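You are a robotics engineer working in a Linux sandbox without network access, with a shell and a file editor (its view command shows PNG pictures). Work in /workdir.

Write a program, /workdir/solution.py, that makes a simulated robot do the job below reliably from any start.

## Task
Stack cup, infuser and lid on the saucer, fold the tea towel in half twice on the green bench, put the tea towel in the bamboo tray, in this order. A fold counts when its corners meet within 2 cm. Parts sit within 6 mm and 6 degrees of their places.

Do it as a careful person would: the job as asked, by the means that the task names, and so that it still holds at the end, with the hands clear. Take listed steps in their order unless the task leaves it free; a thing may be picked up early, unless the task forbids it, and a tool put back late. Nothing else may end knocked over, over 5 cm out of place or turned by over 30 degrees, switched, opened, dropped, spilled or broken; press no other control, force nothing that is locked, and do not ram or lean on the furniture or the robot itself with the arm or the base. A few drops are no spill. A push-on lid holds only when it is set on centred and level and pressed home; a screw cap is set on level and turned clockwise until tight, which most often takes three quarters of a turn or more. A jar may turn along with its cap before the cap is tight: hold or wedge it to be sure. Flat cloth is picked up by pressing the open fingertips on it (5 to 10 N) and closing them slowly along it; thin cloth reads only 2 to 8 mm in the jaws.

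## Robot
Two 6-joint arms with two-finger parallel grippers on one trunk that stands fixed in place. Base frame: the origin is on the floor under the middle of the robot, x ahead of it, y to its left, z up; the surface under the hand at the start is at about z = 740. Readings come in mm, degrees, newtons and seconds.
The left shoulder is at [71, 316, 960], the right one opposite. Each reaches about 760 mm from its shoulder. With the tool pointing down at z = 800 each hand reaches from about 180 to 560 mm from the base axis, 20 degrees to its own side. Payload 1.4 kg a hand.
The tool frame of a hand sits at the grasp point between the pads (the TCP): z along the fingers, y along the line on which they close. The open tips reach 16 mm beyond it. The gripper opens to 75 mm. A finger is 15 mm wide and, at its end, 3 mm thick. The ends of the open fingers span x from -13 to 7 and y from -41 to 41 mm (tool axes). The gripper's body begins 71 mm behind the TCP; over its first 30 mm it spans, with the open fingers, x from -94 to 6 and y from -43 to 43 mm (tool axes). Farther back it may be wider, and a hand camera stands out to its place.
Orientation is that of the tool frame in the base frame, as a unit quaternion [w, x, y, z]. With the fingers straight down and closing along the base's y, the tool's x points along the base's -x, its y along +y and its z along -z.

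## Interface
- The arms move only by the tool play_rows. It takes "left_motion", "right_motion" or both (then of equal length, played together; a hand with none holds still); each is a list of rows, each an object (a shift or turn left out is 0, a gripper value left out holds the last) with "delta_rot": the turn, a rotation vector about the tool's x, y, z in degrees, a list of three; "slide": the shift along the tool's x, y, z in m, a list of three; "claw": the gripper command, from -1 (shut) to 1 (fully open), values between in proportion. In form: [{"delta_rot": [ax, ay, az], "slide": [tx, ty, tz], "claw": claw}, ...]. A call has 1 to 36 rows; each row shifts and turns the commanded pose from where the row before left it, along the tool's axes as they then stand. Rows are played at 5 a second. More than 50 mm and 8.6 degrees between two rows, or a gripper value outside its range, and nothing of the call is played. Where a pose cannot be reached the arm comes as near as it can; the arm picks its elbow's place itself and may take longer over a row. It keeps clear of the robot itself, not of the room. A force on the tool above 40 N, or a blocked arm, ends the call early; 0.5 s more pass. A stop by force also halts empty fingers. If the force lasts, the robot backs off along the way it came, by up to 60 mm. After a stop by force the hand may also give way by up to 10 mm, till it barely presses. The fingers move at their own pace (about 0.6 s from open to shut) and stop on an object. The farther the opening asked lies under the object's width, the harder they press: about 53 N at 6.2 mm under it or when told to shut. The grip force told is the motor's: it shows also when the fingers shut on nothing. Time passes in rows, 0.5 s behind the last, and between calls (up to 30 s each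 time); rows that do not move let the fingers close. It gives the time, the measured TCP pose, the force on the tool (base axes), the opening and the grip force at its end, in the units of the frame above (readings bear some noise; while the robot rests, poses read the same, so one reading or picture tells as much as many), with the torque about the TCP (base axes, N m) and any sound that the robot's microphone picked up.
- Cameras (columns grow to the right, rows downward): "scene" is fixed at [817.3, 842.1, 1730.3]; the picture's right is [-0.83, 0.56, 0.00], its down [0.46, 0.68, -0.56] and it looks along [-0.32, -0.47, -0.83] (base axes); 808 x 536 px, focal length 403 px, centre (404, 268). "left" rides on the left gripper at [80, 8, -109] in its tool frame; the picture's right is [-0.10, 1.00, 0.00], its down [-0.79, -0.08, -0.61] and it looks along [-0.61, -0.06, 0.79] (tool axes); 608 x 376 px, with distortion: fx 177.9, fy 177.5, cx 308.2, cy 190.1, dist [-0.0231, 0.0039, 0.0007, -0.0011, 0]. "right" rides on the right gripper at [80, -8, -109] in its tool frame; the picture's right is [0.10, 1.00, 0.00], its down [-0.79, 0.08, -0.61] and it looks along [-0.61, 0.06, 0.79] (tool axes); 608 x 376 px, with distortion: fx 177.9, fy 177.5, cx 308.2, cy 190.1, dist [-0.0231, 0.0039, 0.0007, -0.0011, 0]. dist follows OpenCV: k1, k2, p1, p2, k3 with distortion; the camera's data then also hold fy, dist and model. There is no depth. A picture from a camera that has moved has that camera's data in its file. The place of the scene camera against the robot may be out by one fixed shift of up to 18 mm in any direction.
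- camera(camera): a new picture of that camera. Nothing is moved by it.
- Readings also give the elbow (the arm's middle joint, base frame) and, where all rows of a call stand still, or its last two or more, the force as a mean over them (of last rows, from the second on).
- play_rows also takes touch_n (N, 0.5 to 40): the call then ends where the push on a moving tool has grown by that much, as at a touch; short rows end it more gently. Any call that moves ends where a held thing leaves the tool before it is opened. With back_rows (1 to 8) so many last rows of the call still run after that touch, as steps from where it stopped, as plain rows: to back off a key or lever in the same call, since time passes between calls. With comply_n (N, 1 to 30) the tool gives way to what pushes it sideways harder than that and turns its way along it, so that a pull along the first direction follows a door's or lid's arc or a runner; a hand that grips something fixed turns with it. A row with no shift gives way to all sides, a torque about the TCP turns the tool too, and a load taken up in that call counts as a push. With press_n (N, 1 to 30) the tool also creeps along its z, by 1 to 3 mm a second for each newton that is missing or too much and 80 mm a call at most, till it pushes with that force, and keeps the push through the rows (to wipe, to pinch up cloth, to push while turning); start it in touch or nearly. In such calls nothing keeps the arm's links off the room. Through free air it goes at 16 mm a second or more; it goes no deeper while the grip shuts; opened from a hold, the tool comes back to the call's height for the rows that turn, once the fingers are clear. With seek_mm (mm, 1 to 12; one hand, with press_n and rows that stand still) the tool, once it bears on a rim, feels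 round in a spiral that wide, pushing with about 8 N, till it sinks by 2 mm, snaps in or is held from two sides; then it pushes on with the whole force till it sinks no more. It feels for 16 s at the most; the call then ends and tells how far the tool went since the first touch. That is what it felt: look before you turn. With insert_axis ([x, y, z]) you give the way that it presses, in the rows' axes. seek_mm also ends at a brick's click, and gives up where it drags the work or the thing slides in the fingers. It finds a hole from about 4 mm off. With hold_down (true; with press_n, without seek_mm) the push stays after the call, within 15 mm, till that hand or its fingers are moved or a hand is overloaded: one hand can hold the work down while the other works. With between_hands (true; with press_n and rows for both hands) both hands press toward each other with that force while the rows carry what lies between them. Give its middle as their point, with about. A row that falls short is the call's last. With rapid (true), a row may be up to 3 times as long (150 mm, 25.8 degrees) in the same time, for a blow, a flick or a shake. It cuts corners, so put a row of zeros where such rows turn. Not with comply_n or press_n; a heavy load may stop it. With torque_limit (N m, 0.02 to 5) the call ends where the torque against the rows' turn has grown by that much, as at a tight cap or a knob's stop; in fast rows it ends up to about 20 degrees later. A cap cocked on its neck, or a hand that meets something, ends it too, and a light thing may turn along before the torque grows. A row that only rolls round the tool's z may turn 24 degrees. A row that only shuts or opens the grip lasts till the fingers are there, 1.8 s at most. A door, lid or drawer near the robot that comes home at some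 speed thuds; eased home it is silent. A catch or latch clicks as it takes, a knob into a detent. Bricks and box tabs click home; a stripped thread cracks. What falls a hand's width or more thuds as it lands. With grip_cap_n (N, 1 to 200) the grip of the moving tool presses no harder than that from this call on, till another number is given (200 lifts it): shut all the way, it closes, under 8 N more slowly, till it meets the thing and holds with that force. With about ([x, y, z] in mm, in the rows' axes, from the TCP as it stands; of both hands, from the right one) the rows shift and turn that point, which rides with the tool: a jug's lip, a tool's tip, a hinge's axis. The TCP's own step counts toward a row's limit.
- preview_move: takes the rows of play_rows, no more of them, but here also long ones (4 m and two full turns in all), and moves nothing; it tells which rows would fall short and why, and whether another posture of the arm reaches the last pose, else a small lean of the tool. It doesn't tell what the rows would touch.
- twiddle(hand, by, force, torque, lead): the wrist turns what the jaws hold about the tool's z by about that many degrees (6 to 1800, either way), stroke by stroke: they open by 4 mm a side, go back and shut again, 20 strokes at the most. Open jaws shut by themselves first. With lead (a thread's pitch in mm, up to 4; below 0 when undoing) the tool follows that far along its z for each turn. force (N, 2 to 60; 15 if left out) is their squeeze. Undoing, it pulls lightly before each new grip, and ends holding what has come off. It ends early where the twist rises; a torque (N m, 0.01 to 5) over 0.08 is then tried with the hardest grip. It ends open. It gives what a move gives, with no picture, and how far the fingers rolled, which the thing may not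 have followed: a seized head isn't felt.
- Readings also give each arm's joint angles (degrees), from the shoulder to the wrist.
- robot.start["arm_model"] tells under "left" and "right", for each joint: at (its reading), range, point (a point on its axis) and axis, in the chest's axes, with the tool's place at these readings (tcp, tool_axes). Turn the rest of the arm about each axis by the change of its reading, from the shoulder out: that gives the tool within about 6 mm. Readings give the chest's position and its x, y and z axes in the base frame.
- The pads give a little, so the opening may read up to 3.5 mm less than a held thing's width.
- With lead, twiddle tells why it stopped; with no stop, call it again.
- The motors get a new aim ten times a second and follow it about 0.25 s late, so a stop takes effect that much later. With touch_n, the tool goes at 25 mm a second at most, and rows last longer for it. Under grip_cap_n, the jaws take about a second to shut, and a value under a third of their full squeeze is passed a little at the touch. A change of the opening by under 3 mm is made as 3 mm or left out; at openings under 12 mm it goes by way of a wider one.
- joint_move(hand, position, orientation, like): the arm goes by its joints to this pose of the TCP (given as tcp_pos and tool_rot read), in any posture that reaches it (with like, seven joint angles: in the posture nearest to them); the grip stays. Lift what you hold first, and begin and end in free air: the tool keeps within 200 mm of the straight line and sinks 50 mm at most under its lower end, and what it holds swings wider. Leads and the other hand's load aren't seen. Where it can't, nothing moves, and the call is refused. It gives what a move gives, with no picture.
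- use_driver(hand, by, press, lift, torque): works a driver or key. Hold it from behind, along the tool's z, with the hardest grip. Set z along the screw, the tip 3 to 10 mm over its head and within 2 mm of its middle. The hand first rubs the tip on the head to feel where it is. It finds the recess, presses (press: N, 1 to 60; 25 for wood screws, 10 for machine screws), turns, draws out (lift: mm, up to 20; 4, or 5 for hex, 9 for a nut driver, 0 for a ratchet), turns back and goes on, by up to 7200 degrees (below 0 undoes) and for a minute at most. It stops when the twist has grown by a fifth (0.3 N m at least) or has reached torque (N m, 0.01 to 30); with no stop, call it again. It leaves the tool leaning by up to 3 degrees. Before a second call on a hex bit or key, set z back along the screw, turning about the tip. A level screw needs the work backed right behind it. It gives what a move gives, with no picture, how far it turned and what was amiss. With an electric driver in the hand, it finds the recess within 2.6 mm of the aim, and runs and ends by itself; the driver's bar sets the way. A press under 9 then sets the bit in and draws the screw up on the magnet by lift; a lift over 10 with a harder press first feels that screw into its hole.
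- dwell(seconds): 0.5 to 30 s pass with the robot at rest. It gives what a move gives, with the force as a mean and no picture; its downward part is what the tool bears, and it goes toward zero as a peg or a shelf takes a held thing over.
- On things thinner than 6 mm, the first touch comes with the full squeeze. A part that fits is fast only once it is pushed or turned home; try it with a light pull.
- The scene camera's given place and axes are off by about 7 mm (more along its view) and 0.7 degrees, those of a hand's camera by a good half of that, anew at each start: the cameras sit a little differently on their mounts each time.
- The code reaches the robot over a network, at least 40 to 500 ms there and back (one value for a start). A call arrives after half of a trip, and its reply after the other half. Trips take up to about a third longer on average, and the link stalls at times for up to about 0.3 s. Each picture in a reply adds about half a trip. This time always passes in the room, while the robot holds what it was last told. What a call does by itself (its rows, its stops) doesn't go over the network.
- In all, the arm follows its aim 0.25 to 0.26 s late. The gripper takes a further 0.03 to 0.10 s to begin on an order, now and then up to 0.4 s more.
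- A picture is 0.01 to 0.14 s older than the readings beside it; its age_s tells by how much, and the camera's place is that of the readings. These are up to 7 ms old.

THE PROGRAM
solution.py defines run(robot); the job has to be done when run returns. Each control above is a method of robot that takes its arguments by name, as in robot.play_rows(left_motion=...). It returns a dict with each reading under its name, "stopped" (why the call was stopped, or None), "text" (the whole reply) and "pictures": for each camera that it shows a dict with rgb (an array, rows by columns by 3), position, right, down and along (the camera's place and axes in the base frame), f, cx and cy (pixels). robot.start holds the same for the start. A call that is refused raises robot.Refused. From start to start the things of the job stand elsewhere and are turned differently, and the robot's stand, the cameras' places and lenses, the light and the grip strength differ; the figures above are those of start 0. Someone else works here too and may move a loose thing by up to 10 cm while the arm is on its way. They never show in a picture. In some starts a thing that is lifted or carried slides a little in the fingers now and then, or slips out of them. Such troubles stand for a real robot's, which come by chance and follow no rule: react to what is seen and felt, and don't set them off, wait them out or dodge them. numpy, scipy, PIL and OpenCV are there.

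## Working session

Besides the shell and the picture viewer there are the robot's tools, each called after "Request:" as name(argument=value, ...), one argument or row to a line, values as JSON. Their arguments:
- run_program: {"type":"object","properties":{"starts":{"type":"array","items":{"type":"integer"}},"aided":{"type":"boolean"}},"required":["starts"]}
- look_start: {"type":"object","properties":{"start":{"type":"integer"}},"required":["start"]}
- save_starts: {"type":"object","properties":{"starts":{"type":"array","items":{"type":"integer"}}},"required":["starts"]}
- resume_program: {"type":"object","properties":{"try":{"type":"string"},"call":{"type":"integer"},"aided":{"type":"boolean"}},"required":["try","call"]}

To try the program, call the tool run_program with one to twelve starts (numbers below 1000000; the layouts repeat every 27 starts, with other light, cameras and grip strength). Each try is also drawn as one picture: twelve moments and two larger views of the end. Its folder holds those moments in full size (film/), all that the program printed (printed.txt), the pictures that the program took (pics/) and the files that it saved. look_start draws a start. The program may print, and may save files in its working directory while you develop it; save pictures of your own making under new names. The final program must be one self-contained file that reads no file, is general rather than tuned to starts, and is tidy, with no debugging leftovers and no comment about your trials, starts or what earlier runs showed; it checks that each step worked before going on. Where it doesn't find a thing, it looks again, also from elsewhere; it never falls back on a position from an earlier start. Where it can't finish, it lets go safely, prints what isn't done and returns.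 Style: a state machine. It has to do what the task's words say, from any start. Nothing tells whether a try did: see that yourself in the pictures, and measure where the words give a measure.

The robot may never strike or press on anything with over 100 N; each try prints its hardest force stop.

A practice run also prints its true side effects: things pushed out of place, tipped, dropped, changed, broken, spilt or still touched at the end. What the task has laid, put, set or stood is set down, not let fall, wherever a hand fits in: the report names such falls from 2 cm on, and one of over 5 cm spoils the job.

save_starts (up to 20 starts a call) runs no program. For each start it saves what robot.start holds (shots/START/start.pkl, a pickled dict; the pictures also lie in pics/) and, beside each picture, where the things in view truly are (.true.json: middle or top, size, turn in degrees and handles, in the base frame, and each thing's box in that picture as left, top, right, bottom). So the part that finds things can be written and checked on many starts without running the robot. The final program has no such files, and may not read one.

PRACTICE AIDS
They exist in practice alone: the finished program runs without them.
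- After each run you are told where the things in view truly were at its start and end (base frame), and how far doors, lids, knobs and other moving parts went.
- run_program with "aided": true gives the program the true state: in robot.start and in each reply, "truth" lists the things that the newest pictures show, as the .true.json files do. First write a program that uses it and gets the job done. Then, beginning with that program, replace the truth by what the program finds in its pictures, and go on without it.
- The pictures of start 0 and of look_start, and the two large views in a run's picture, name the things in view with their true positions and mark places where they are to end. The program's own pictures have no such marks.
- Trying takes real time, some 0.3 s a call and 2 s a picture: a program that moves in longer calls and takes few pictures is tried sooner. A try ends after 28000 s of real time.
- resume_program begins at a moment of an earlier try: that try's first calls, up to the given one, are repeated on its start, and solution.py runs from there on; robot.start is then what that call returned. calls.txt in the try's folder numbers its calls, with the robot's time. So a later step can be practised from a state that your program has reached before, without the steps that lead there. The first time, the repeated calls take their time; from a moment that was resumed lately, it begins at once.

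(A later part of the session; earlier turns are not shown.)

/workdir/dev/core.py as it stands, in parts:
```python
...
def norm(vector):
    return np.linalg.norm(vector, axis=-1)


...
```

Request:
run_program(
  starts=[224,225,226,227,228,229,230,231,232,233,234,235],
)

```text
start 224: the program ran to its end; ended at 323 s after 279 calls; force stops 0; side effects: none; picture: runs/159_start224/film.png
truly, at the start (base frame, mm): saucer middle [486.0, 256.0, 748.0], turned -90.0 degrees; infuser cup middle [264.0, 371.0, 776.0], turned -104.0 degrees; steel infuser middle [743.0, 234.0, 769.0], turned 163.0 degrees; cup lid middle [476.0, 386.0, 755.0], turned -95.0 degrees; tea towel middle [397.0, -30.0, 741.0], its own corners [[229.0, -247.0, 741.0], [539.0, -268.0, 741.0], [567.0, 189.0, 741.0], [254.0, 207.0, 743.0]], 99% lying open; green bench top [545.0, -50.0, 740.0], turned -90.0 degrees; linen tray top [395.0, -420.0, 745.0], turned -90.0 degrees
truly, at the end (base frame, mm): saucer middle [486.0, 256.0, 748.0], turned -90.0 degrees; infuser cup middle [474.0, 247.0, 781.0], turned -145.0 degrees; steel infuser middle [487.0, 256.0, 802.0], turned 163.0 degrees; cup lid middle [487.0, 256.0, 840.0], turned -112.0 degrees; tea towel middle [391.0, -417.0, 749.0], its own corners [[492.0, -343.0, 746.0], [501.0, -349.0, 751.0], [503.0, -335.0, 749.0], [498.0, -337.0, 748.0]], 26% lying open; green bench top [545.0, -50.0, 740.0], turned -90.0 degrees; linen tray top [395.0, -420.0, 745.0], turned -90.0 degrees; bamboo tray middle [395.0, -420.0, 755.0], turned -90.0 degrees
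done: stack the tea set
done: fold the towel twice
done: put the towel in the tray

start 225: the program ran to its end; ended at 347 s after 307 calls; force stops 0; side effects: none; picture: runs/159_start225/film.png
truly, at the start (base frame, mm): saucer middle [403.0, 325.0, 748.0], turned -98.0 degrees; infuser cup middle [216.0, 439.0, 776.0], turned 62.0 degrees; steel infuser middle [615.0, 293.0, 769.0], turned -113.0 degrees; cup lid middle [432.0, 503.0, 755.0], turned -6.0 degrees; tea towel middle [351.0, 26.0, 741.0], its own corners [[189.0, -196.0, 741.0], [500.0, -207.0, 741.0], [515.0, 250.0, 741.0], [201.0, 259.0, 743.0]], 99% lying open; green bench top [495.0, 0.0, 740.0], turned -90.0 degrees; linen tray top [345.0, -370.0, 745.0], turned -90.0 degrees; bamboo tray middle [345.0, -370.0, 755.0], turned -90.0 degrees
truly, at the end (base frame, mm): saucer middle [403.0, 325.0, 748.0], turned -98.0 degrees; infuser cup middle [413.0, 335.0, 781.0], turned 39.0 degrees; steel infuser middle [403.0, 325.0, 802.0], turned -107.0 degrees; cup lid middle [404.0, 325.0, 840.0], turned -32.0 degrees; tea towel middle [349.0, -361.0, 749.0], its own corners [[456.0, -286.0, 746.0], [453.0, -297.0, 751.0], [462.0, -284.0, 750.0], [462.0, -285.0, 748.0]], 26% lying open; green bench top [495.0, 0.0, 740.0], turned -90.0 degrees; linen tray top [345.0, -370.0, 745.0], turned -90.0 degrees; bamboo tray middle [345.0, -370.0, 755.0], turned -90.0 degrees
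done: stack the tea set
done: fold the towel twice
done: put the towel in the tray

start 226: the program ran to its end; ended at 280 s after 279 calls; force stops 0; side effects: none; picture: runs/159_start226/film.png
truly, at the start (base frame, mm): saucer middle [479.0, 338.0, 748.0], turned -84.0 degrees; infuser cup middle [338.0, 399.0, 776.0], turned -90.0 degrees; steel infuser middle [713.0, 211.0, 769.0], turned -85.0 degrees; cup lid middle [514.0, 471.0, 755.0], turned -59.0 degrees; tea towel middle [443.0, 15.0, 741.0], its own corners [[304.0, -222.0, 741.0], [614.0, -203.0, 741.0], [584.0, 254.0, 741.0], [271.0, 232.0, 743.0]], 99% lying open; green bench top [595.0, 0.0, 740.0], turned -90.0 degrees; linen tray top [445.0, -370.0, 745.0], turned -90.0 degrees; bamboo tray middle [445.0, -370.0, 755.0], turned -90.0 degrees
truly, at the end (base frame, mm): saucer middle [479.0, 338.0, 748.0], turned -84.0 degrees; infuser cup middle [476.0, 325.0, 781.0], turned -101.0 degrees; steel infuser middle [482.0, 338.0, 802.0], turned -73.0 degrees; cup lid middle [482.0, 337.0, 840.0], turned -75.0 degrees; tea towel middle [455.0, -361.0, 748.0], its own corners [[569.0, -303.0, 746.0], [566.0, -303.0, 751.0], [577.0, -297.0, 749.0], [572.0, -296.0, 747.0]], 26% lying open; green bench top [595.0, 0.0, 740.0], turned -90.0 degrees; linen tray top [445.0, -370.0, 745.0], turned -90.0 degrees; bamboo tray middle [445.0, -370.0, 755.0], turned -90.0 degrees
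done: stack the tea set
done: fold the towel twice
done: put the towel in the tray

start 227: the program ran to its end; ended at 284 s after 295 calls; force stops 0; side effects: none; picture: runs/159_start227/film.png
truly, at the start (base frame, mm): saucer middle [363.0, 295.0, 748.0], turned -97.0 degrees; infuser cup middle [215.0, 260.0, 776.0], turned 90.0 degrees; steel infuser middle [627.0, 168.0, 769.0], turned -136.0 degrees; cup lid middle [457.0, 450.0, 755.0], turned -42.0 degrees; tea towel middle [336.0, -20.0, 741.0], its own corners [[184.0, -249.0, 741.0], [495.0, -247.0, 741.0], [490.0, 211.0, 741.0], [176.0, 206.0, 743.0]], 99% lying open; green bench top [495.0, -50.0, 740.0], turned -90.0 degrees; linen tray top [345.0, -420.0, 745.0], turned -90.0 degrees; bamboo tray middle [345.0, -420.0, 755.0], turned -90.0 degrees
truly, at the end (base frame, mm): saucer middle [363.0, 295.0, 748.0], turned -97.0 degrees; infuser cup middle [355.0, 307.0, 781.0], turned 124.0 degrees; steel infuser middle [365.0, 296.0, 802.0], turned -123.0 degrees; cup lid middle [364.0, 296.0, 840.0], turned -63.0 degrees; tea towel middle [345.0, -410.0, 749.0], its own corners [[452.0, -340.0, 746.0], [452.0, -350.0, 751.0], [461.0, -336.0, 750.0], [460.0, -337.0, 748.0]], 26% lying open; green bench top [495.0, -50.0, 740.0], turned -90.0 degrees; linen tray top [345.0, -420.0, 745.0], turned -90.0 degrees; bamboo tray middle [345.0, -420.0, 755.0], turned -90.0 degrees
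seat_part: the arm stopped (stopped in row 5 (left hand): the held thing left the tool; the commanded pose is now the measured one)
done: stack the tea set
done: fold the towel twice
done: put the towel in the tray

start 228: the program ran to its end; ended at 370 s after 264 calls; force stops 0; side effects: none; picture: runs/159_start228/film.png
truly, at the start (base frame, mm): saucer middle [291.0, 284.0, 748.0], turned -21.0 degrees; infuser cup middle [503.0, 393.0, 776.0], turned -175.0 degrees; steel infuser middle [667.0, 73.0, 769.0], turned 131.0 degrees; cup lid middle [657.0, 306.0, 755.0], turned 75.0 degrees; tea towel middle [390.0, -107.0, 741.0], its own corners [[239.0, -336.0, 741.0], [549.0, -333.0, 741.0], [543.0, 124.0, 741.0], [229.0, 118.0, 743.0]], 99% lying open; green bench top [545.0, -100.0, 740.0], turned -90.0 degrees; linen tray top [395.0, -470.0, 745.0], turned -90.0 degrees; bamboo tray middle [395.0, -470.0, 755.0], turned -90.0 degrees
truly, at the end (base frame, mm): saucer middle [291.0, 284.0, 748.0], turned -21.0 degrees; infuser cup middle [278.0, 283.0, 781.0], turned -180.0 degrees; steel infuser middle [295.0, 283.0, 802.0], turned 75.0 degrees; cup lid middle [295.0, 282.0, 840.0], turned 20.0 degrees; tea towel middle [404.0, -466.0, 749.0], its own corners [[517.0, -409.0, 746.0], [512.0, -404.0, 750.0], [525.0, -401.0, 748.0], [520.0, -401.0, 747.0]], 26% lying open; green bench top [545.0, -100.0, 740.0], turned -90.0 degrees; linen tray top [395.0, -470.0, 745.0], turned -90.0 degrees; bamboo tray middle [395.0, -470.0, 755.0], turned -90.0 degrees
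done: stack the tea set
done: fold the towel twice
done: put the towel in the tray

start 229: the program ran to its end; ended at 342 s after 274 calls; force stops 0; side effects: none; picture: runs/159_start229/film.png
truly, at the start (base frame, mm): saucer middle [356.0, 435.0, 748.0], turned 92.0 degrees; infuser cup middle [320.0, 268.0, 776.0], turned -38.0 degrees; steel infuser middle [668.0, 305.0, 769.0], turned 46.0 degrees; cup lid middle [548.0, 328.0, 755.0], turned 97.0 degrees; tea towel middle [490.0, -48.0, 741.0], its own corners [[363.0, -291.0, 741.0], [672.0, -257.0, 741.0], [619.0, 198.0, 741.0], [307.0, 160.0, 743.0]], 99% lying open; green bench top [595.0, -50.0, 740.0], turned -90.0 degrees; linen tray top [445.0, -420.0, 745.0], turned -90.0 degrees
truly, at the end (base frame, mm): saucer middle [356.0, 435.0, 748.0], turned 92.0 degrees; infuser cup middle [370.0, 436.0, 781.0], turned 5.0 degrees; steel infuser middle [356.0, 436.0, 802.0], turned 86.0 degrees; cup lid middle [356.0, 435.0, 840.0], turned 119.0 degrees; tea towel middle [440.0, -413.0, 749.0], its own corners [[545.0, -337.0, 746.0], [539.0, -342.0, 751.0], [549.0, -331.0, 749.0], [546.0, -332.0, 748.0]], 26% lying open; green bench top [595.0, -50.0, 740.0], turned -90.0 degrees; linen tray top [445.0, -420.0, 745.0], turned -90.0 degrees; bamboo tray middle [445.0, -420.0, 755.0], turned -90.0 degrees
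done: stack the tea set
done: fold the towel twice
done: put the towel in the tray

start 230: the program ran to its end; ended at 262 s after 265 calls; force stops 0; side effects: none; picture: runs/159_start230/film.png
truly, at the start (base frame, mm): saucer middle [454.0, 385.0, 748.0], turned -179.0 degrees; infuser cup middle [322.0, 310.0, 776.0], turned -67.0 degrees; steel infuser middle [652.0, 352.0, 769.0], turned -8.0 degrees; cup lid middle [570.0, 512.0, 755.0], turned -163.0 degrees; tea towel middle [417.0, 13.0, 741.0], its own corners [[253.0, -207.0, 741.0], [564.0, -222.0, 741.0], [583.0, 235.0, 741.0], [269.0, 247.0, 743.0]], 99% lying open; green bench top [595.0, 0.0, 740.0], turned -90.0 degrees; linen tray top [445.0, -370.0, 745.0], turned -90.0 degrees
truly, at the end (base frame, mm): saucer middle [454.0, 385.0, 748.0], turned -179.0 degrees; infuser cup middle [459.0, 371.0, 781.0], turned -69.0 degrees; steel infuser middle [455.0, 386.0, 802.0], turned -16.0 degrees; cup lid middle [456.0, 386.0, 840.0], turned -158.0 degrees; tea towel middle [445.0, -369.0, 749.0], its own corners [[551.0, -296.0, 746.0], [548.0, -305.0, 751.0], [558.0, -290.0, 750.0], [556.0, -290.0, 748.0]], 25% lying open; green bench top [595.0, 0.0, 740.0], turned -90.0 degrees; linen tray top [445.0, -370.0, 745.0], turned -90.0 degrees; bamboo tray middle [445.0, -370.0, 755.0], turned -90.0 degrees
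done: stack the tea set
done: fold the towel twice
done: put the towel in the tray

start 231: the program ran to its end; ended at 267 s after 287 calls; force stops 0; side effects: none; picture: runs/159_start231/film.png
truly, at the start (base frame, mm): saucer middle [374.0, 298.0, 748.0], turned -28.0 degrees; infuser cup middle [215.0, 325.0, 776.0], turned -73.0 degrees; steel infuser middle [579.0, 139.0, 769.0], turned 62.0 degrees; cup lid middle [489.0, 474.0, 755.0], turned -133.0 degrees; tea towel middle [341.0, -21.0, 741.0], its own corners [[203.0, -258.0, 741.0], [513.0, -238.0, 741.0], [481.0, 219.0, 741.0], [168.0, 195.0, 743.0]], 99% lying open; green bench top [495.0, -50.0, 740.0], turned -90.0 degrees; linen tray top [345.0, -420.0, 745.0], turned -90.0 degrees; bamboo tray middle [345.0, -420.0, 755.0], turned -90.0 degrees
truly, at the end (base frame, mm): saucer middle [374.0, 298.0, 748.0], turned -29.0 degrees; infuser cup middle [381.0, 287.0, 781.0], turned -52.0 degrees; steel infuser middle [374.0, 298.0, 802.0], turned 79.0 degrees; cup lid middle [374.0, 297.0, 840.0], turned -155.0 degrees; tea towel middle [345.0, -419.0, 749.0], its own corners [[456.0, -354.0, 746.0], [449.0, -352.0, 751.0], [460.0, -345.0, 749.0], [456.0, -345.0, 747.0]], 25% lying open; green bench top [495.0, -50.0, 740.0], turned -90.0 degrees; linen tray top [345.0, -420.0, 745.0], turned -90.0 degrees; bamboo tray middle [345.0, -420.0, 755.0], turned -90.0 degrees
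done: stack the tea set
done: fold the towel twice
done: put the towel in the tray

start 232: the program ran to its end; ended at 370 s after 276 calls; force stops 0; side effects: none; picture: runs/159_start232/film.png
truly, at the start (base frame, mm): saucer middle [516.0, 313.0, 748.0], turned -82.0 degrees; infuser cup middle [318.0, 414.0, 776.0], turned 137.0 degrees; steel infuser middle [720.0, 327.0, 769.0], turned -131.0 degrees; cup lid middle [512.0, 450.0, 755.0], turned -92.0 degrees; tea towel middle [507.0, -9.0, 741.0], its own corners [[359.0, -240.0, 741.0], [670.0, -233.0, 741.0], [657.0, 224.0, 741.0], [343.0, 214.0, 743.0]], 99% lying open; green bench top [595.0, 0.0, 740.0], turned -90.0 degrees; linen tray top [445.0, -370.0, 745.0], turned -90.0 degrees; bamboo tray middle [445.0, -370.0, 755.0], turned -90.0 degrees
truly, at the end (base frame, mm): saucer middle [515.0, 313.0, 748.0], turned -82.0 degrees; infuser cup middle [514.0, 327.0, 781.0], turned 97.0 degrees; steel infuser middle [516.0, 312.0, 802.0], turned -165.0 degrees; cup lid middle [516.0, 313.0, 840.0], turned -106.0 degrees; tea towel middle [448.0, -359.0, 749.0], its own corners [[556.0, -290.0, 746.0], [555.0, -298.0, 751.0], [562.0, -283.0, 750.0], [561.0, -284.0, 748.0]], 26% lying open; green bench top [595.0, 0.0, 740.0], turned -90.0 degrees; linen tray top [445.0, -370.0, 745.0], turned -90.0 degrees; bamboo tray middle [445.0, -370.0, 755.0], turned -90.0 degrees
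done: stack the tea set
done: fold the towel twice
done: put the towel in the tray

start 233: the program ran to its end; ended at 329 s after 280 calls; force stops 0; side effects: none; picture: runs/159_start233/film.png
truly, at the start (base frame, mm): saucer middle [460.0, 343.0, 748.0], turned -80.0 degrees; infuser cup middle [242.0, 377.0, 776.0], turned 62.0 degrees; steel infuser middle [599.0, 383.0, 769.0], turned 141.0 degrees; cup lid middle [731.0, 358.0, 755.0], turned 56.0 degrees; tea towel middle [378.0, -3.0, 741.0], its own corners [[230.0, -234.0, 741.0], [540.0, -228.0, 741.0], [529.0, 230.0, 741.0], [215.0, 221.0, 743.0]], 99% lying open; green bench top [545.0, 0.0, 740.0], turned -90.0 degrees; linen tray top [395.0, -370.0, 745.0], turned -90.0 degrees; bamboo tray middle [395.0, -370.0, 755.0], turned -90.0 degrees
truly, at the end (base frame, mm): saucer middle [460.0, 343.0, 748.0], turned -80.0 degrees; infuser cup middle [470.0, 352.0, 781.0], turned 45.0 degrees; steel infuser middle [460.0, 344.0, 802.0], turned 138.0 degrees; cup lid middle [461.0, 343.0, 840.0], turned 57.0 degrees; tea towel middle [392.0, -373.0, 749.0], its own corners [[498.0, -299.0, 746.0], [503.0, -311.0, 751.0], [505.0, -297.0, 749.0], [502.0, -296.0, 748.0]], 26% lying open; green bench top [545.0, 0.0, 740.0], turned -90.0 degrees; linen tray top [395.0, -370.0, 745.0], turned -90.0 degrees; bamboo tray middle [395.0, -370.0, 755.0], turned -90.0 degrees
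done: stack the tea set
done: fold the towel twice
done: put the towel in the tray

start 234: the program ran to its end; ended at 280 s after 288 calls; force stops 0; side effects: none; picture: runs/159_start234/film.png
truly, at the start (base frame, mm): saucer middle [483.0, 215.0, 748.0], turned 9.0 degrees; infuser cup middle [241.0, 248.0, 776.0], turned -17.0 degrees; steel infuser middle [700.0, 361.0, 769.0], turned -157.0 degrees; cup lid middle [716.0, 233.0, 755.0], turned 120.0 degrees; tea towel middle [397.0, -108.0, 741.0], its own corners [[253.0, -341.0, 741.0], [563.0, -330.0, 741.0], [544.0, 127.0, 741.0], [230.0, 113.0, 743.0]], 99% lying open; green bench top [545.0, -100.0, 740.0], turned -90.0 degrees; linen tray top [395.0, -470.0, 745.0], turned -90.0 degrees
truly, at the end (base frame, mm): saucer middle [483.0, 215.0, 748.0], turned 9.0 degrees; infuser cup middle [495.0, 208.0, 781.0], turned -31.0 degrees; steel infuser middle [484.0, 215.0, 802.0], turned -174.0 degrees; cup lid middle [484.0, 214.0, 840.0], turned 130.0 degrees; tea towel middle [390.0, -180.0, 749.0], its own corners [[503.0, -134.0, 741.0], [500.0, -122.0, 741.0], [374.0, -49.0, 761.0], [388.0, -173.0, 741.0]], 27% lying open; green bench top [545.0, -100.0, 740.0], turned -90.0 degrees; linen tray top [395.0, -470.0, 745.0], turned -90.0 degrees; bamboo tray middle [395.0, -470.0, 755.0], turned -90.0 degrees
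check_towel: the towel does not lie neatly
check_towel: the towel does not lie neatly
check_towel: the towel does not lie neatly
turn_towel: the towel is not where it was
check_towel: the towel does not lie neatly
check_towel: the towel does not lie neatly
done: stack the tea set
done: fold the towel twice
not done: put the towel in the tray

start 235: the program ran to its end; ended at 372 s after 285 calls; force stops 0; side effects: none; picture: runs/159_start235/film.png
truly, at the start (base frame, mm): saucer middle [400.0, 442.0, 748.0], turned -153.0 degrees; infuser cup middle [330.0, 254.0, 776.0], turned 37.0 degrees; steel infuser middle [613.0, 257.0, 769.0], turned 174.0 degrees; cup lid middle [542.0, 420.0, 755.0], turned -47.0 degrees; tea towel middle [376.0, -59.0, 741.0], its own corners [[215.0, -281.0, 741.0], [526.0, -292.0, 741.0], [539.0, 165.0, 741.0], [225.0, 173.0, 743.0]], 98% lying open; green bench top [545.0, -50.0, 740.0], turned -90.0 degrees; linen tray top [395.0, -420.0, 745.0], turned -90.0 degrees
truly, at the end (base frame, mm): saucer middle [400.0, 442.0, 748.0], turned -153.0 degrees; infuser cup middle [406.0, 454.0, 781.0], turned 65.0 degrees; steel infuser middle [400.0, 443.0, 802.0], turned -160.0 degrees; cup lid middle [400.0, 442.0, 840.0], turned -54.0 degrees; tea towel middle [394.0, -413.0, 749.0], its own corners [[500.0, -341.0, 746.0], [490.0, -344.0, 751.0], [507.0, -335.0, 750.0], [505.0, -337.0, 748.0]], 26% lying open; green bench top [545.0, -50.0, 740.0], turned -90.0 degrees; linen tray top [395.0, -420.0, 745.0], turned -90.0 degrees; bamboo tray middle [395.0, -420.0, 755.0], turned -90.0 degrees
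done: stack the tea set
done: fold the towel twice
done: put the towel in the tray
```

```bash
cd /workdir; python3 - <<'E'
import numpy as np,itertools
C={224:[[492,-343,746],[501,-349,751],[503,-335,749],[498,-337,748]],
225:[[456,-286,746],[453,-297,751],[462,-284,750],[462,-285,748]],
226:[[569,-303,746],[566,-303,751],[577,-297,749],[572,-296,747]],
227:[[452,-340,746],[452,-350,751],[461,-336,750],[460,-337,748]],
228:[[517,-409,746],[512,-404,750],[525,-401,748],[520,-401,747]],
229:[[545,-337,746],[539,-342,751],[549,-331,749],[546,-332,748]],
230:[[551,-296,746],[548,-305,751],[558,-290,750],[556,-290,748]],
231:[[456,-354,746],[449,-352,751],[460,-345,749],[456,-345,747]],
232:[[556,-290,746],[555,-298,751],[562,-283,750],[561,-284,748]],
233:[[498,-299,746],[503,-311,751],[505,-297,749],[502,-296,748]],
235:[[500,-341,746],[490,-344,751],[507,-335,750],[505,-337,748]]}
for k,c in C.items(): print(k,round(max(np.linalg.norm(np.subtract(a,b)) for a,b in itertools.combinations(c,2)),1))
E
ls runs/159_start234/pics | wc -l; ls runs/159_start234/pics | tr '\n' ' '; cat /tmp/w.py; cat runs/159_start234/calls.txt | awk '{printf "%s:%s:%s ",$1,$2,substr($4,1,4)}' | tail -c 2600
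```

```text
224 14.3
225 15.8
226 12.7
227 16.7
228 13.5
229 15.0
230 18.1
231 13.2
232 16.6
233 15.3
235 19.3
224
000_left.json 000_left.png 000_right.json 000_right.png 000_scene.json 000_scene.png 001_scene.json 001_scene.png 004_left.json 004_left.png 005_right.json 005_right.png 008_left.json 008_left.png 009_right.json 009_right.png 014_left.json 014_left.png 017_left.json 017_left.png 020_left.json 020_left.png 026_left.json 026_left.png 029_left.json 029_left.png 034_left.json 034_left.png 039_left.json 039_left.png 042_left.json 042_left.png 047_left.json 047_left.png 049_left.json 049_left.png 053_left.json 053_left.png 058_left.json 058_left.png 062_left.json 062_left.png 066_left.json 066_left.png 073_left.json 073_left.png 077_left.json 077_left.png 081_left.json 081_left.png 084_left.json 084_left.png 087_left.json 087_left.png 092_left.json 092_left.png 096_left.json 096_left.png 100_left.json 100_left.png 105_left.json 105_left.png 108_left.json 108_left.png 112_left.json 112_left.png 113_right.json 113_right.png 114_scene.json 114_scene.png 117_left.json 117_left.png 118_right.json 118_right.png 119_scene.json 119_scene.png 132_left.json 132_left.png 133_right.json 133_right.png 134_scene.json 134_scene.png 137_left.json 137_left.png 138_right.json 138_right.png 139_scene.json 139_scene.png 149_left.json 149_left.png 150_right.json 150_right.png 151_scene.json 151_scene.png 166_left.json 166_left.png 167_right.json 167_right.png 171_left.json 171_left.png 172_right.json 172_right.png 174_left.json 174_left.png 175_right.json 175_right.png 177_left.json 177_left.png 178_right.json 178_right.png 181_left.json 181_left.png 182_right.json 182_right.png 185_left.json 185_left.png 186_right.json 186_right.png 190_left.json 190_left.png 191_right.json 191_right.png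 194_left.json 194_left.png 195_right.json 195_right.png 198_left.json 198_left.png 199_right.json 199_right.png 202_left.json 202_left.png 203_right.json 203_right.png 207_left.json 207_left.png 208_right.json 208_right.png 211_left.json 211_left.png 212_right.json 212_right.png 215_left.json 215_left.png 216_right.json 216_right.png 219_left.json 219_left.png 220_right.json 220_right.png 228_left.json 228_left.png 229_right.json 229_right.png 230_scene.json 230_scene.png 233_left.json 233_left.png 234_right.json 234_right.png 235_scene.json 235_scene.png 242_right.json 242_right.png 247_left.json 247_left.png 248_right.json 248_right.png 249_scene.json 249_scene.png 261_left.json 261_left.png 262_right.json 262_right.png 263_scene.json 263_scene.png 266_left.json 266_left.png 267_right.json 267_right.png 268_scene.json 268_scene.png 271_left.json 271_left.png 272_right.json 272_right.png 273_scene.json 273_scene.png 277_left.json 277_left.png 278_right.json 278_right.png 279_scene.json 279_scene.png 292_left.json 292_left.png 293_right.json 293_right.png 294_scene.json 294_scene.png 297_left.json 297_left.png 298_right.json 298_right.png 299_scene.json 299_scene.png 303_left.json 303_left.png 304_right.json 304_right.png 305_scene.json 305_scene.png 310_left.json 310_left.png 311_right.json 311_right.png 312_scene.json 312_scene.png 315_left.json 315_left.png 316_right.json 316_right.png 317_scene.json 317_scene.png # w RUN cols names... : pictures of a run's pics folder
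import sys,glob;sys.path.insert(0,'/workdir/dev')
from tutil import *
ims=[]
d=sorted(glob.glob(f'/workdir/runs/{sys.argv[1]}*'),key=len)[0]
for n in sys.argv[3:]:
    f=glob.glob(f'{d}/pics/{int(n):03d}_*.png')[0];im=cv2.imread(f)[...,::-1]
    im=im[::-1,::-1][10:340,60:540] if 'scene' not in f else im[100:430,170:650]
    im=np.ascontiguousarray(np.clip(im*1.2,0,255).astype(np.uint8));cv2.putText(im,f.split('/')[-1],(5,14),0,.45,(255,255,0),1);ims.append(im)
grid(ims,int(sys.argv[2]))
came 116:115.9:came 117:116.3:prev 118:118.7:play 119:118.9:came 120:119.1:came 121:119.4:came 122:120.8:play 123:121.7:play 124:122.5:play 125:123.4:play 126:124.8:play 127:126.6:play 128:134.8:play 129:135.0:came 130:135.2:came 131:135.5:came 132:135.9:prev 133:139.8:play 134:142.9:dwel 135:144.5:play 136:146.2:play 137:148.2:play 138:151.4:dwel 139:153.0:play 140:154.6:play 141:156.2:play 142:157.5:play 143:158.6:play 144:158.7:came 145:158.9:came 146:159.9:play 147:160.8:play 148:160.9:came 149:161.2:came 150:162.1:play 151:162.3:came 152:162.5:came 153:163.5:play 154:163.6:came 155:163.9:came 156:165.1:play 157:165.9:play 158:166.1:came 159:166.3:came 160:167.3:play 161:168.1:play 162:168.3:came 163:168.5:came 164:169.5:play 165:170.4:play 166:170.6:came 167:170.8:came 168:171.8:play 169:172.7:play 170:172.8:came 171:173.1:came 172:174.0:play 173:174.9:play 174:175.0:came 175:175.3:came 176:176.3:play 177:177.1:play 178:177.3:came 179:177.5:came 180:178.5:play 181:179.3:play 182:179.5:came 183:179.7:came 184:180.7:play 185:181.6:play 186:181.7:came 187:181.9:came 188:182.9:play 189:183.8:play 190:183.9:came 191:184.2:came 192:185.1:play 193:186.0:play 194:186.1:came 195:186.4:came 196:188.2:play 197:189.0:play 198:190.1:play 199:191.3:play 200:191.5:prev 201:194.2:play 202:194.3:came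 203:194.6:came 204:194.9:came 205:195.3:prev 206:198.8:play 207:199.0:came 208:199.2:came 209:199.5:came 210:200.5:play 211:201.4:play 212:202.2:play 213:203.1:play 214:204.1:play 215:206.0:play 216:206.1:came 217:207.5:play 218:208.8:play 219:216.2:play 220:216.3:came 221:216.6:came 222:216.8:came 223:217.2:prev 224:220.1:play 225:223.4:play 226:225.1:play 227:226.9:play 228:228.0:play 229:229.2:play 230:230.8:play 231:231.0:prev 232:234.5:play 233:234.6:came 234:234.9:came 235:235.1:came 236:235.6:prev 237:236.4:play 238:236.6:came 239:236.8:came 240:237.1:came 241:237.5:prev 242:238.4:play 243:238.6:came 244:238.8:came 245:239.1:came 246:239.5:prev 247:239.7:prev 248:243.9:play 249:244.1:came 250:244.3:came 251:244.6:came 252:245.6:play 253:246.5:play 254:247.3:play 255:248.2:play 256:249.5:play 257:251.3:play 258:257.6:play 259:258.6:play 260:259.9:play 261:260.1:prev 262:262.9:play 263:263.1:came 264:263.3:came 265:263.6:came 266:264.0:prev 267:265.2:play 268:265.4:came 269:265.6:came 270:265.9:came 271:266.3:prev 272:266.6:prev 273:270.4:play 274:270.6:came 275:270.9:came 276:271.1:came 277:272.3:play 278:273.5:play 279:273.7:prev 280:277.6:play 281:277.7:came 282:277.9:came 283:278.2:came 284:278.6:prev 285:279.4:play 286:279.6:came 287:279.8:came 288:280.1:came 
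```

View /workdir/runs/159_start234/film.png

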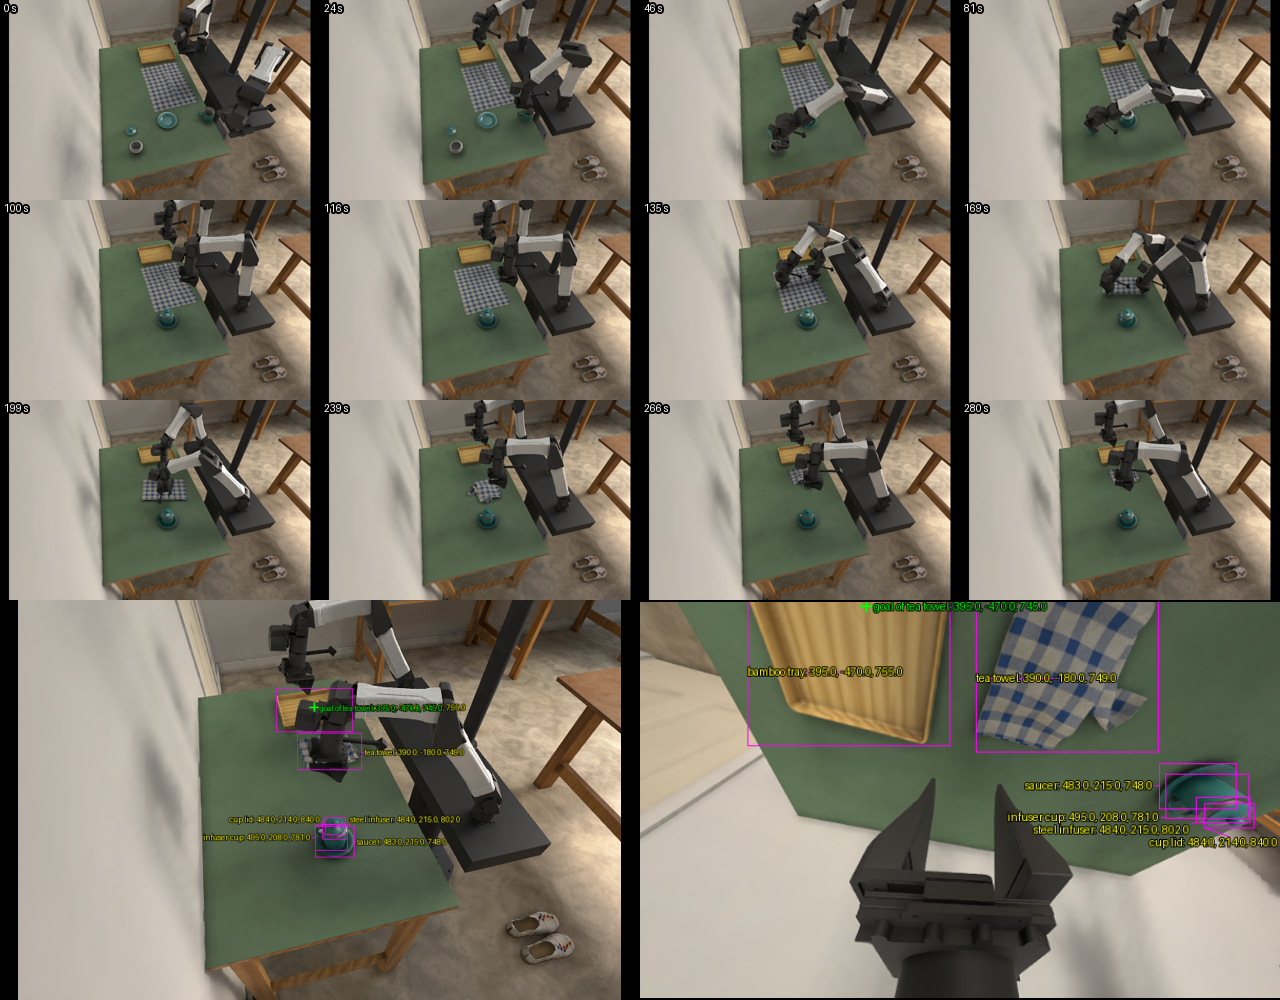

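```bash
cd /workdir; python3 /tmp/w.py 159_start234 3 150 166 167 194 195 219 220 228 229 233 234 242
```

```text
(no output)
```

View /tmp/a.png

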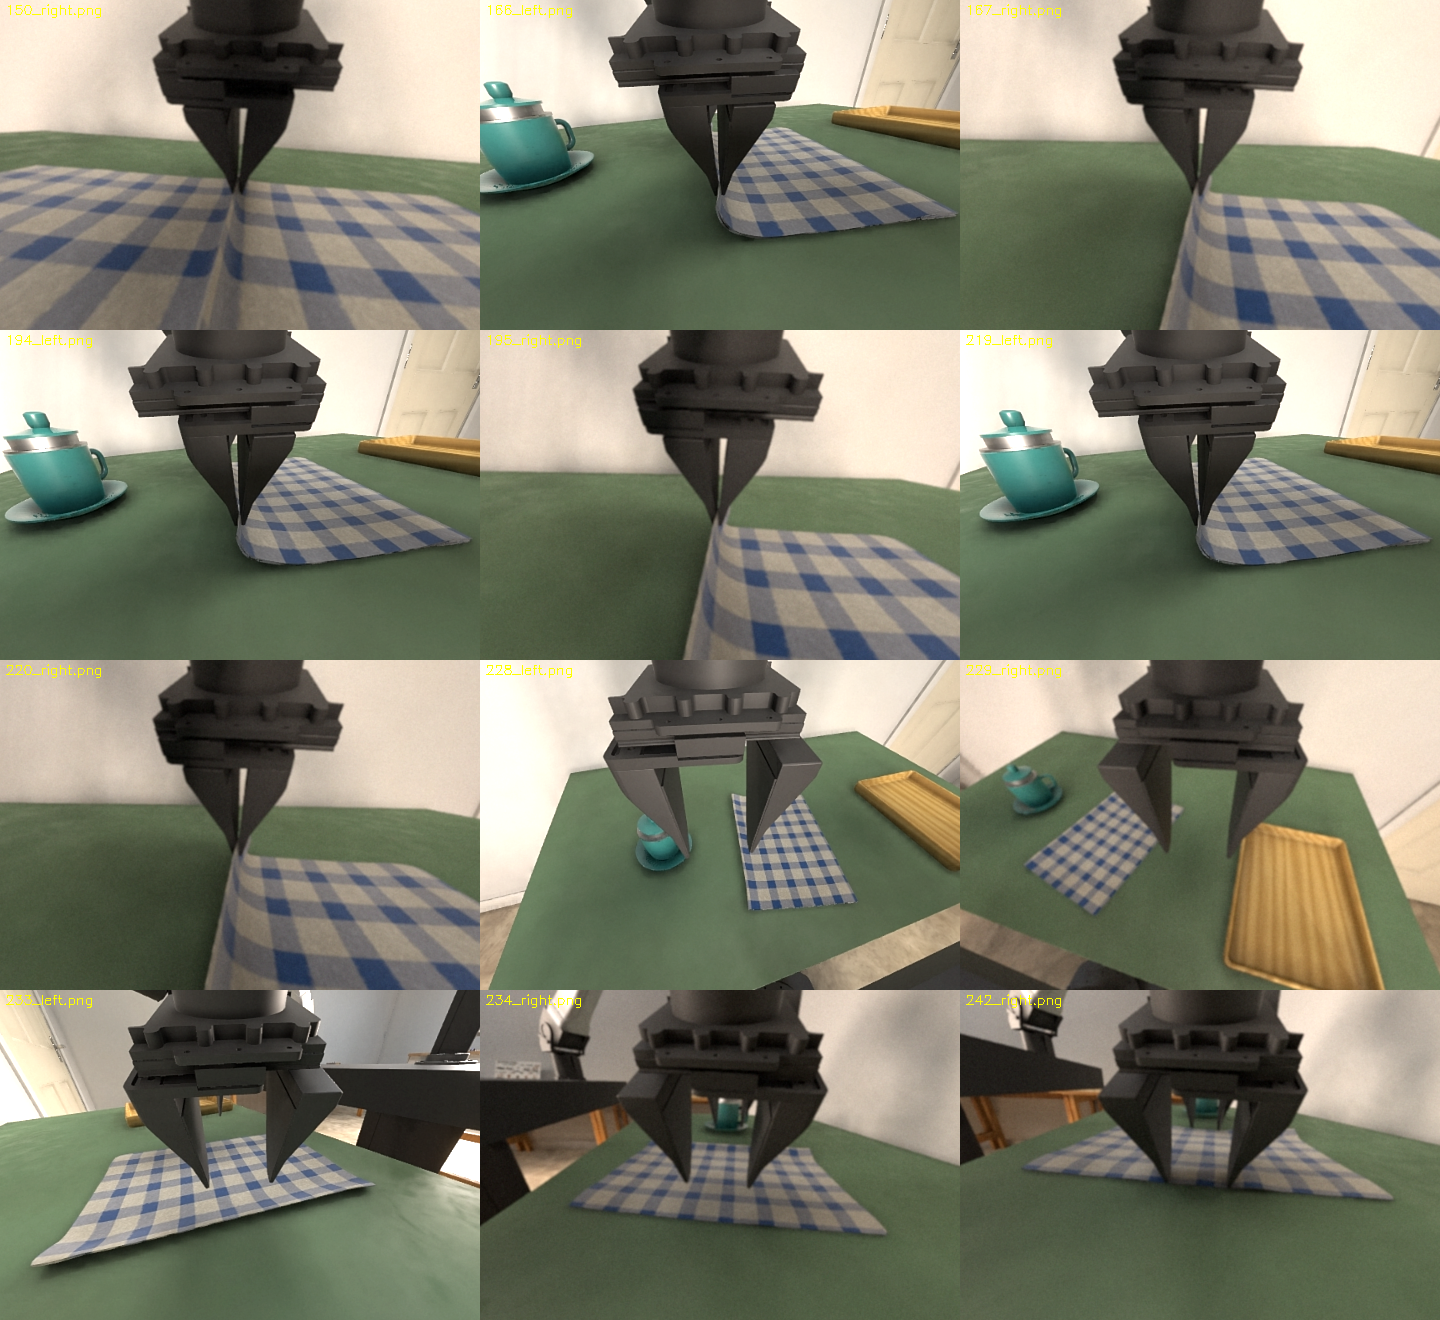

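```bash
cd /workdir; python3 - <<'E'
import cv2,glob,numpy as np
d='runs/159_start234/pics/'
rows=[]
for n in (166,171,177,185,194,202,211,219):
    im=cv2.imread(d+f'{n:03d}_left.png')[::-1,::-1][130:260,380:560]
    im=cv2.resize(np.ascontiguousarray(im),None,fx=2.6,fy=2.6,interpolation=cv2.INTER_CUBIC);cv2.putText(im,str(n),(5,20),0,.6,(0,255,255),2);rows.append(im)
im=cv2.imread(d+'242_right.png')[::-1,::-1][130:260,210:390];rows.append(cv2.resize(np.ascontiguousarray(im),None,fx=2.6,fy=2.6,interpolation=cv2.INTER_CUBIC))
cv2.imwrite('/tmp/a.png',np.clip(np.vstack([np.hstack(rows[i:i+3]) for i in (0,3,6)])*1.25,0,255).astype(np.uint8))
E
cat runs/159_start234/pics/166_left.json; grep -c . runs/159_start234/calls.txt; ls runs/159_start234
```

```text
{"position": [204.2, 60.8, 845.0], "right": [0.3434, 0.939, 0.0173], "down": [0.4321, -0.1742, 0.8849], "along": [0.8339, -0.2964, -0.4655], "f": 177.9, "cx": 308.2, "cy": 190.1, "fy": 177.5, "dist": [-0.0231, 0.0039, 0.0007, -0.0011, 0], "model": "radial", "age_s": 0.021}288
calls.txt
film
film.png
pics
printed.txt
solution.py
```

View /tmp/a.png

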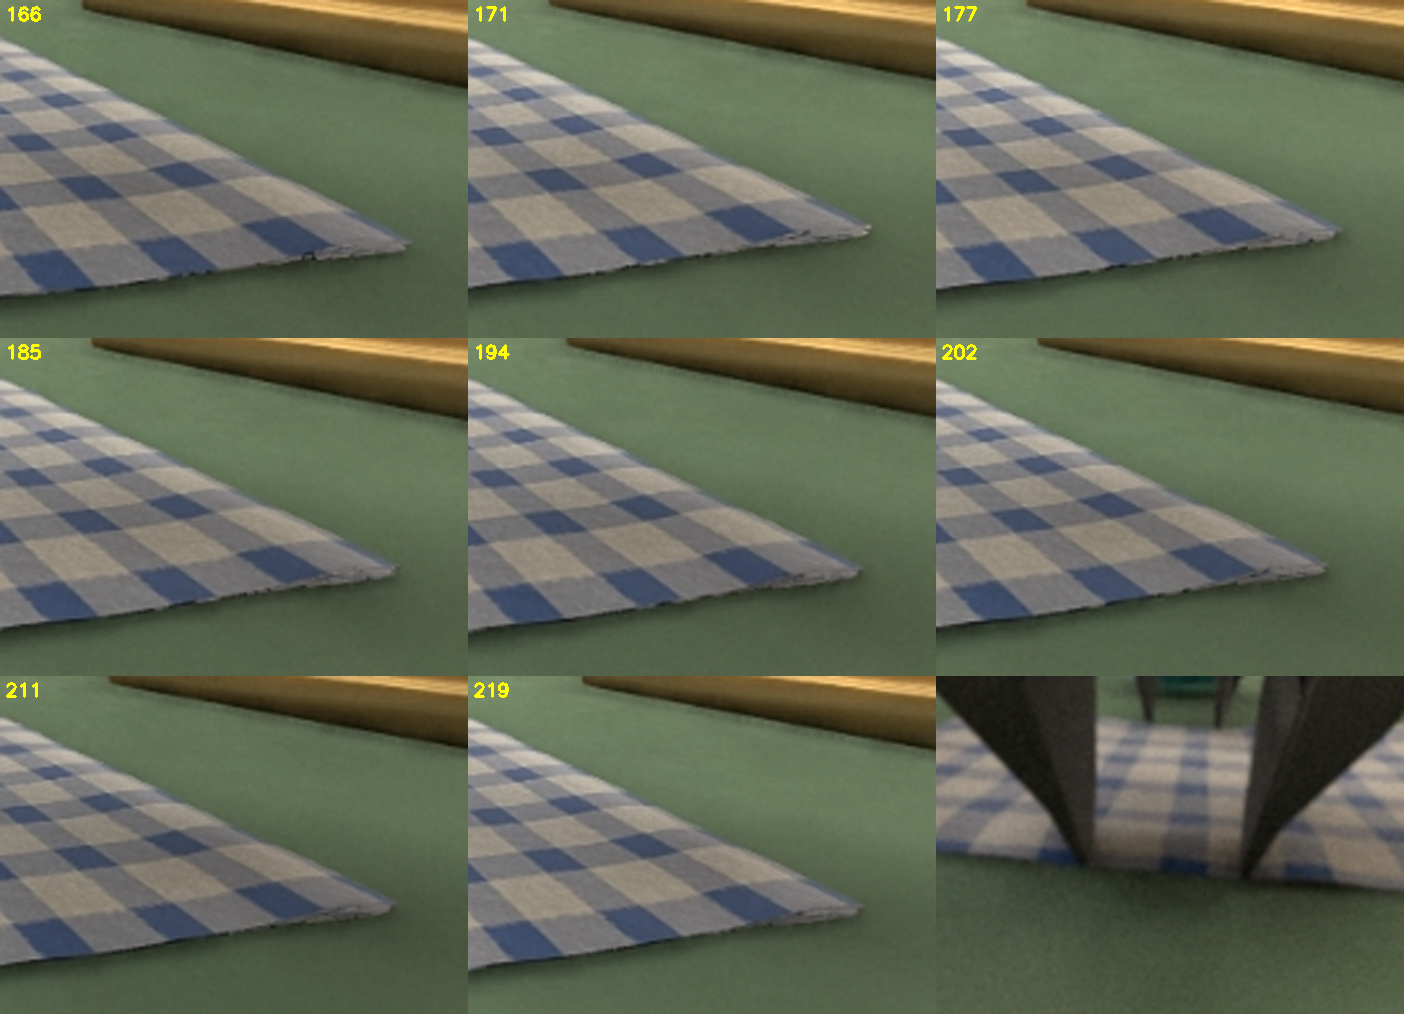

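```bash
cd /workdir; grep -l TUCKED runs/1*/notes.txt; for f in $(grep -l TUCKED runs/1*/notes.txt); do echo $f; grep -E "TUCKED|FOUND 1" -B1 $f | grep -E "ledge|TUCKED|FOUND 1" | cut -c1-170 | head -7; done; python3 - <<'E'
import glob,collections
c=collections.Counter()
for f in glob.glob('runs/14[5-9]_*/notes.txt')+glob.glob('runs/15*_*/notes.txt'):
    n=sum(' ledge ' in l for l in open(f))
    if n: c[n]+=1
    if n>10: print(f,n)
print(sorted(c.items()))
# unaided: count pairs of left/right pictures without scene
for d in sorted(glob.glob('runs/149_*')+glob.glob('runs/150_*')+glob.glob('runs/159_*')):
    fs=sorted(x.split('/')[-1][:-4].split('_') for x in glob.glob(d+'/pics/*.png'))
    S={(int(a),b) for a,b in fs}
    print(d[5:],sum((n+1,'right') in S and (n+2,'scene') not in S for n,b in S if b=='left' and n>20),end='; ')
E
```

```text
runs/147_start87/notes.txt
runs/147_start88/notes.txt
runs/147_start99/notes.txt
runs/147_start87/notes.txt
[57 77] ledge 5.28 10.53 [322.6,45.6,762.9] [565.8,-24.8,763.1]
[57 77] !TUCKED || HALF [1,7,2] [-2,13,2] yaw -14.6 at [[244,-125,741],[550,-208,741]] top 775.0
[70 100] ledge 6.60 11.32 [320.7,47.6,762.5] [564.0,-23.6,764.6]
[70 100] !TUCKED || HALF [0,9,2] [-4,14,2] yaw -14.6 at [[243,-127,741],[549,-209,741]] top 777.0
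[116 151] !FOUND 1 [427,-58] yaw -16.9 d[321,325] w[229,221] || HALF [-3,6,1] [-4,9,2] yaw -16.1 at [[244,-122,741],[548,-211,741]] top 754.0
runs/147_start88/notes.txt
[38 45] ledge 1.74 9.11 [318.5,80.5,764.4] [562.0,15.8,764.9]
[38 45] !TUCKED || HALF [2,3,2] [-2,12,2] yaw -14.6 at [[238,-84,741],[545,-168,741]] top 778.0
[84 92] !FOUND 1 [421,-16] yaw -14.7 d[322,319] w[230,229] || HALF [-2,8,1] [-5,6,2] yaw -14.8 at [[240,-88,741],[547,-168,741]] top 754.0
runs/147_start99/notes.txt
[57 69] ledge 9.42 15.22 [323.6,26.6,764.0] [565.7,-42.1,762.5]
[57 69] !TUCKED || HALF [-6,-31,1] [-5,-8,0] yaw -15.6 at [[260,-116,741],[547,-209,741]] top 776.0
[70 90] ledge 12.69 14.65 [323.9,27.3,764.6] [567.4,-39.1,764.5]
[70 90] !TUCKED || HALF [-9,-34,2] [-10,1,2] yaw -18.0 at [[267,-111,741],[547,-220,741]] top 777.0
[92 119] !FOUND 1 [398,-71] yaw -13.7 d[268,260] w[217,224] || HALF [-9,-33,2] [-5,10,2] yaw -17.7 at [[267,-110,741],[546,-222,741]] top 765.0
[98 122] !FOUND 1 [419,-78] yaw -13.7 d[313,307] w[218,222] || HALF [-9,-33,2] [-5,10,2] yaw -17.7 at [[267,-110,741],[546,-222,741]] top 765.0
runs/148_start188/notes.txt 11
runs/148_start111/notes.txt 11
runs/147_start84/notes.txt 11
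runs/146_start78/notes.txt 11
runs/157_start332/notes.txt 11
runs/157_start326/notes.txt 11
runs/156_start314/notes.txt 11
runs/156_start312/notes.txt 11
runs/158_start338/notes.txt 12
runs/158_start342/notes.txt 11
runs/155_start302/notes.txt 11
runs/156_start319/notes.txt 14
runs/155_start307/notes.txt 12
runs/155_start308/notes.txt 11
runs/158_start346/notes.txt 12
runs/157_start324/notes.txt 11
[(1, 2), (2, 1), (3, 1), (4, 1), (5, 2), (6, 2), (7, 4), (8, 7), (9, 33), (10, 26), (11, 12), (12, 3), (14, 1)]
149_start200 9; 149_start201 16; 149_start202 14; 149_start203 12; 149_start204 6; 149_start205 15; 149_start206 7; 149_start207 11; 149_start208 12; 149_start209 9; 149_start210 10; 149_start211 11; 150_start212 7; 150_start213 12; 150_start214 9; 150_start215 9; 150_start216 9; 150_start217 9; 150_start218 12; 150_start219 9; 150_start220 9; 150_start221 9; 150_start222 10; 150_start223 11; 159_start224 10; 159_start225 8; 159_start226 9; 159_start227 12; 159_start228 10; 159_start229 9; 159_start230 8; 159_start231 10; 159_start232 10; 159_start233 10; 159_start234 14; 159_start235 8; 
```

```bash
cd /workdir; ls runs/158_start347/pics | sed -n '20,80p' | grep png | tr '\n' ' '
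```

```text
013_left.png 014_right.png 015_scene.png 027_left.png 029_right.png 030_scene.png 031_scene.png 034_left.png 035_right.png 036_scene.png 045_left.png 046_right.png 047_scene.png 080_left.png 081_right.png 084_left.png 085_right.png 088_left.png 089_right.png 091_left.png 092_right.png 096_left.png 097_right.png 099_left.png 100_right.png 103_left.png 104_right.png 106_left.png 107_right.png 116_left.png 117_right.png 
```

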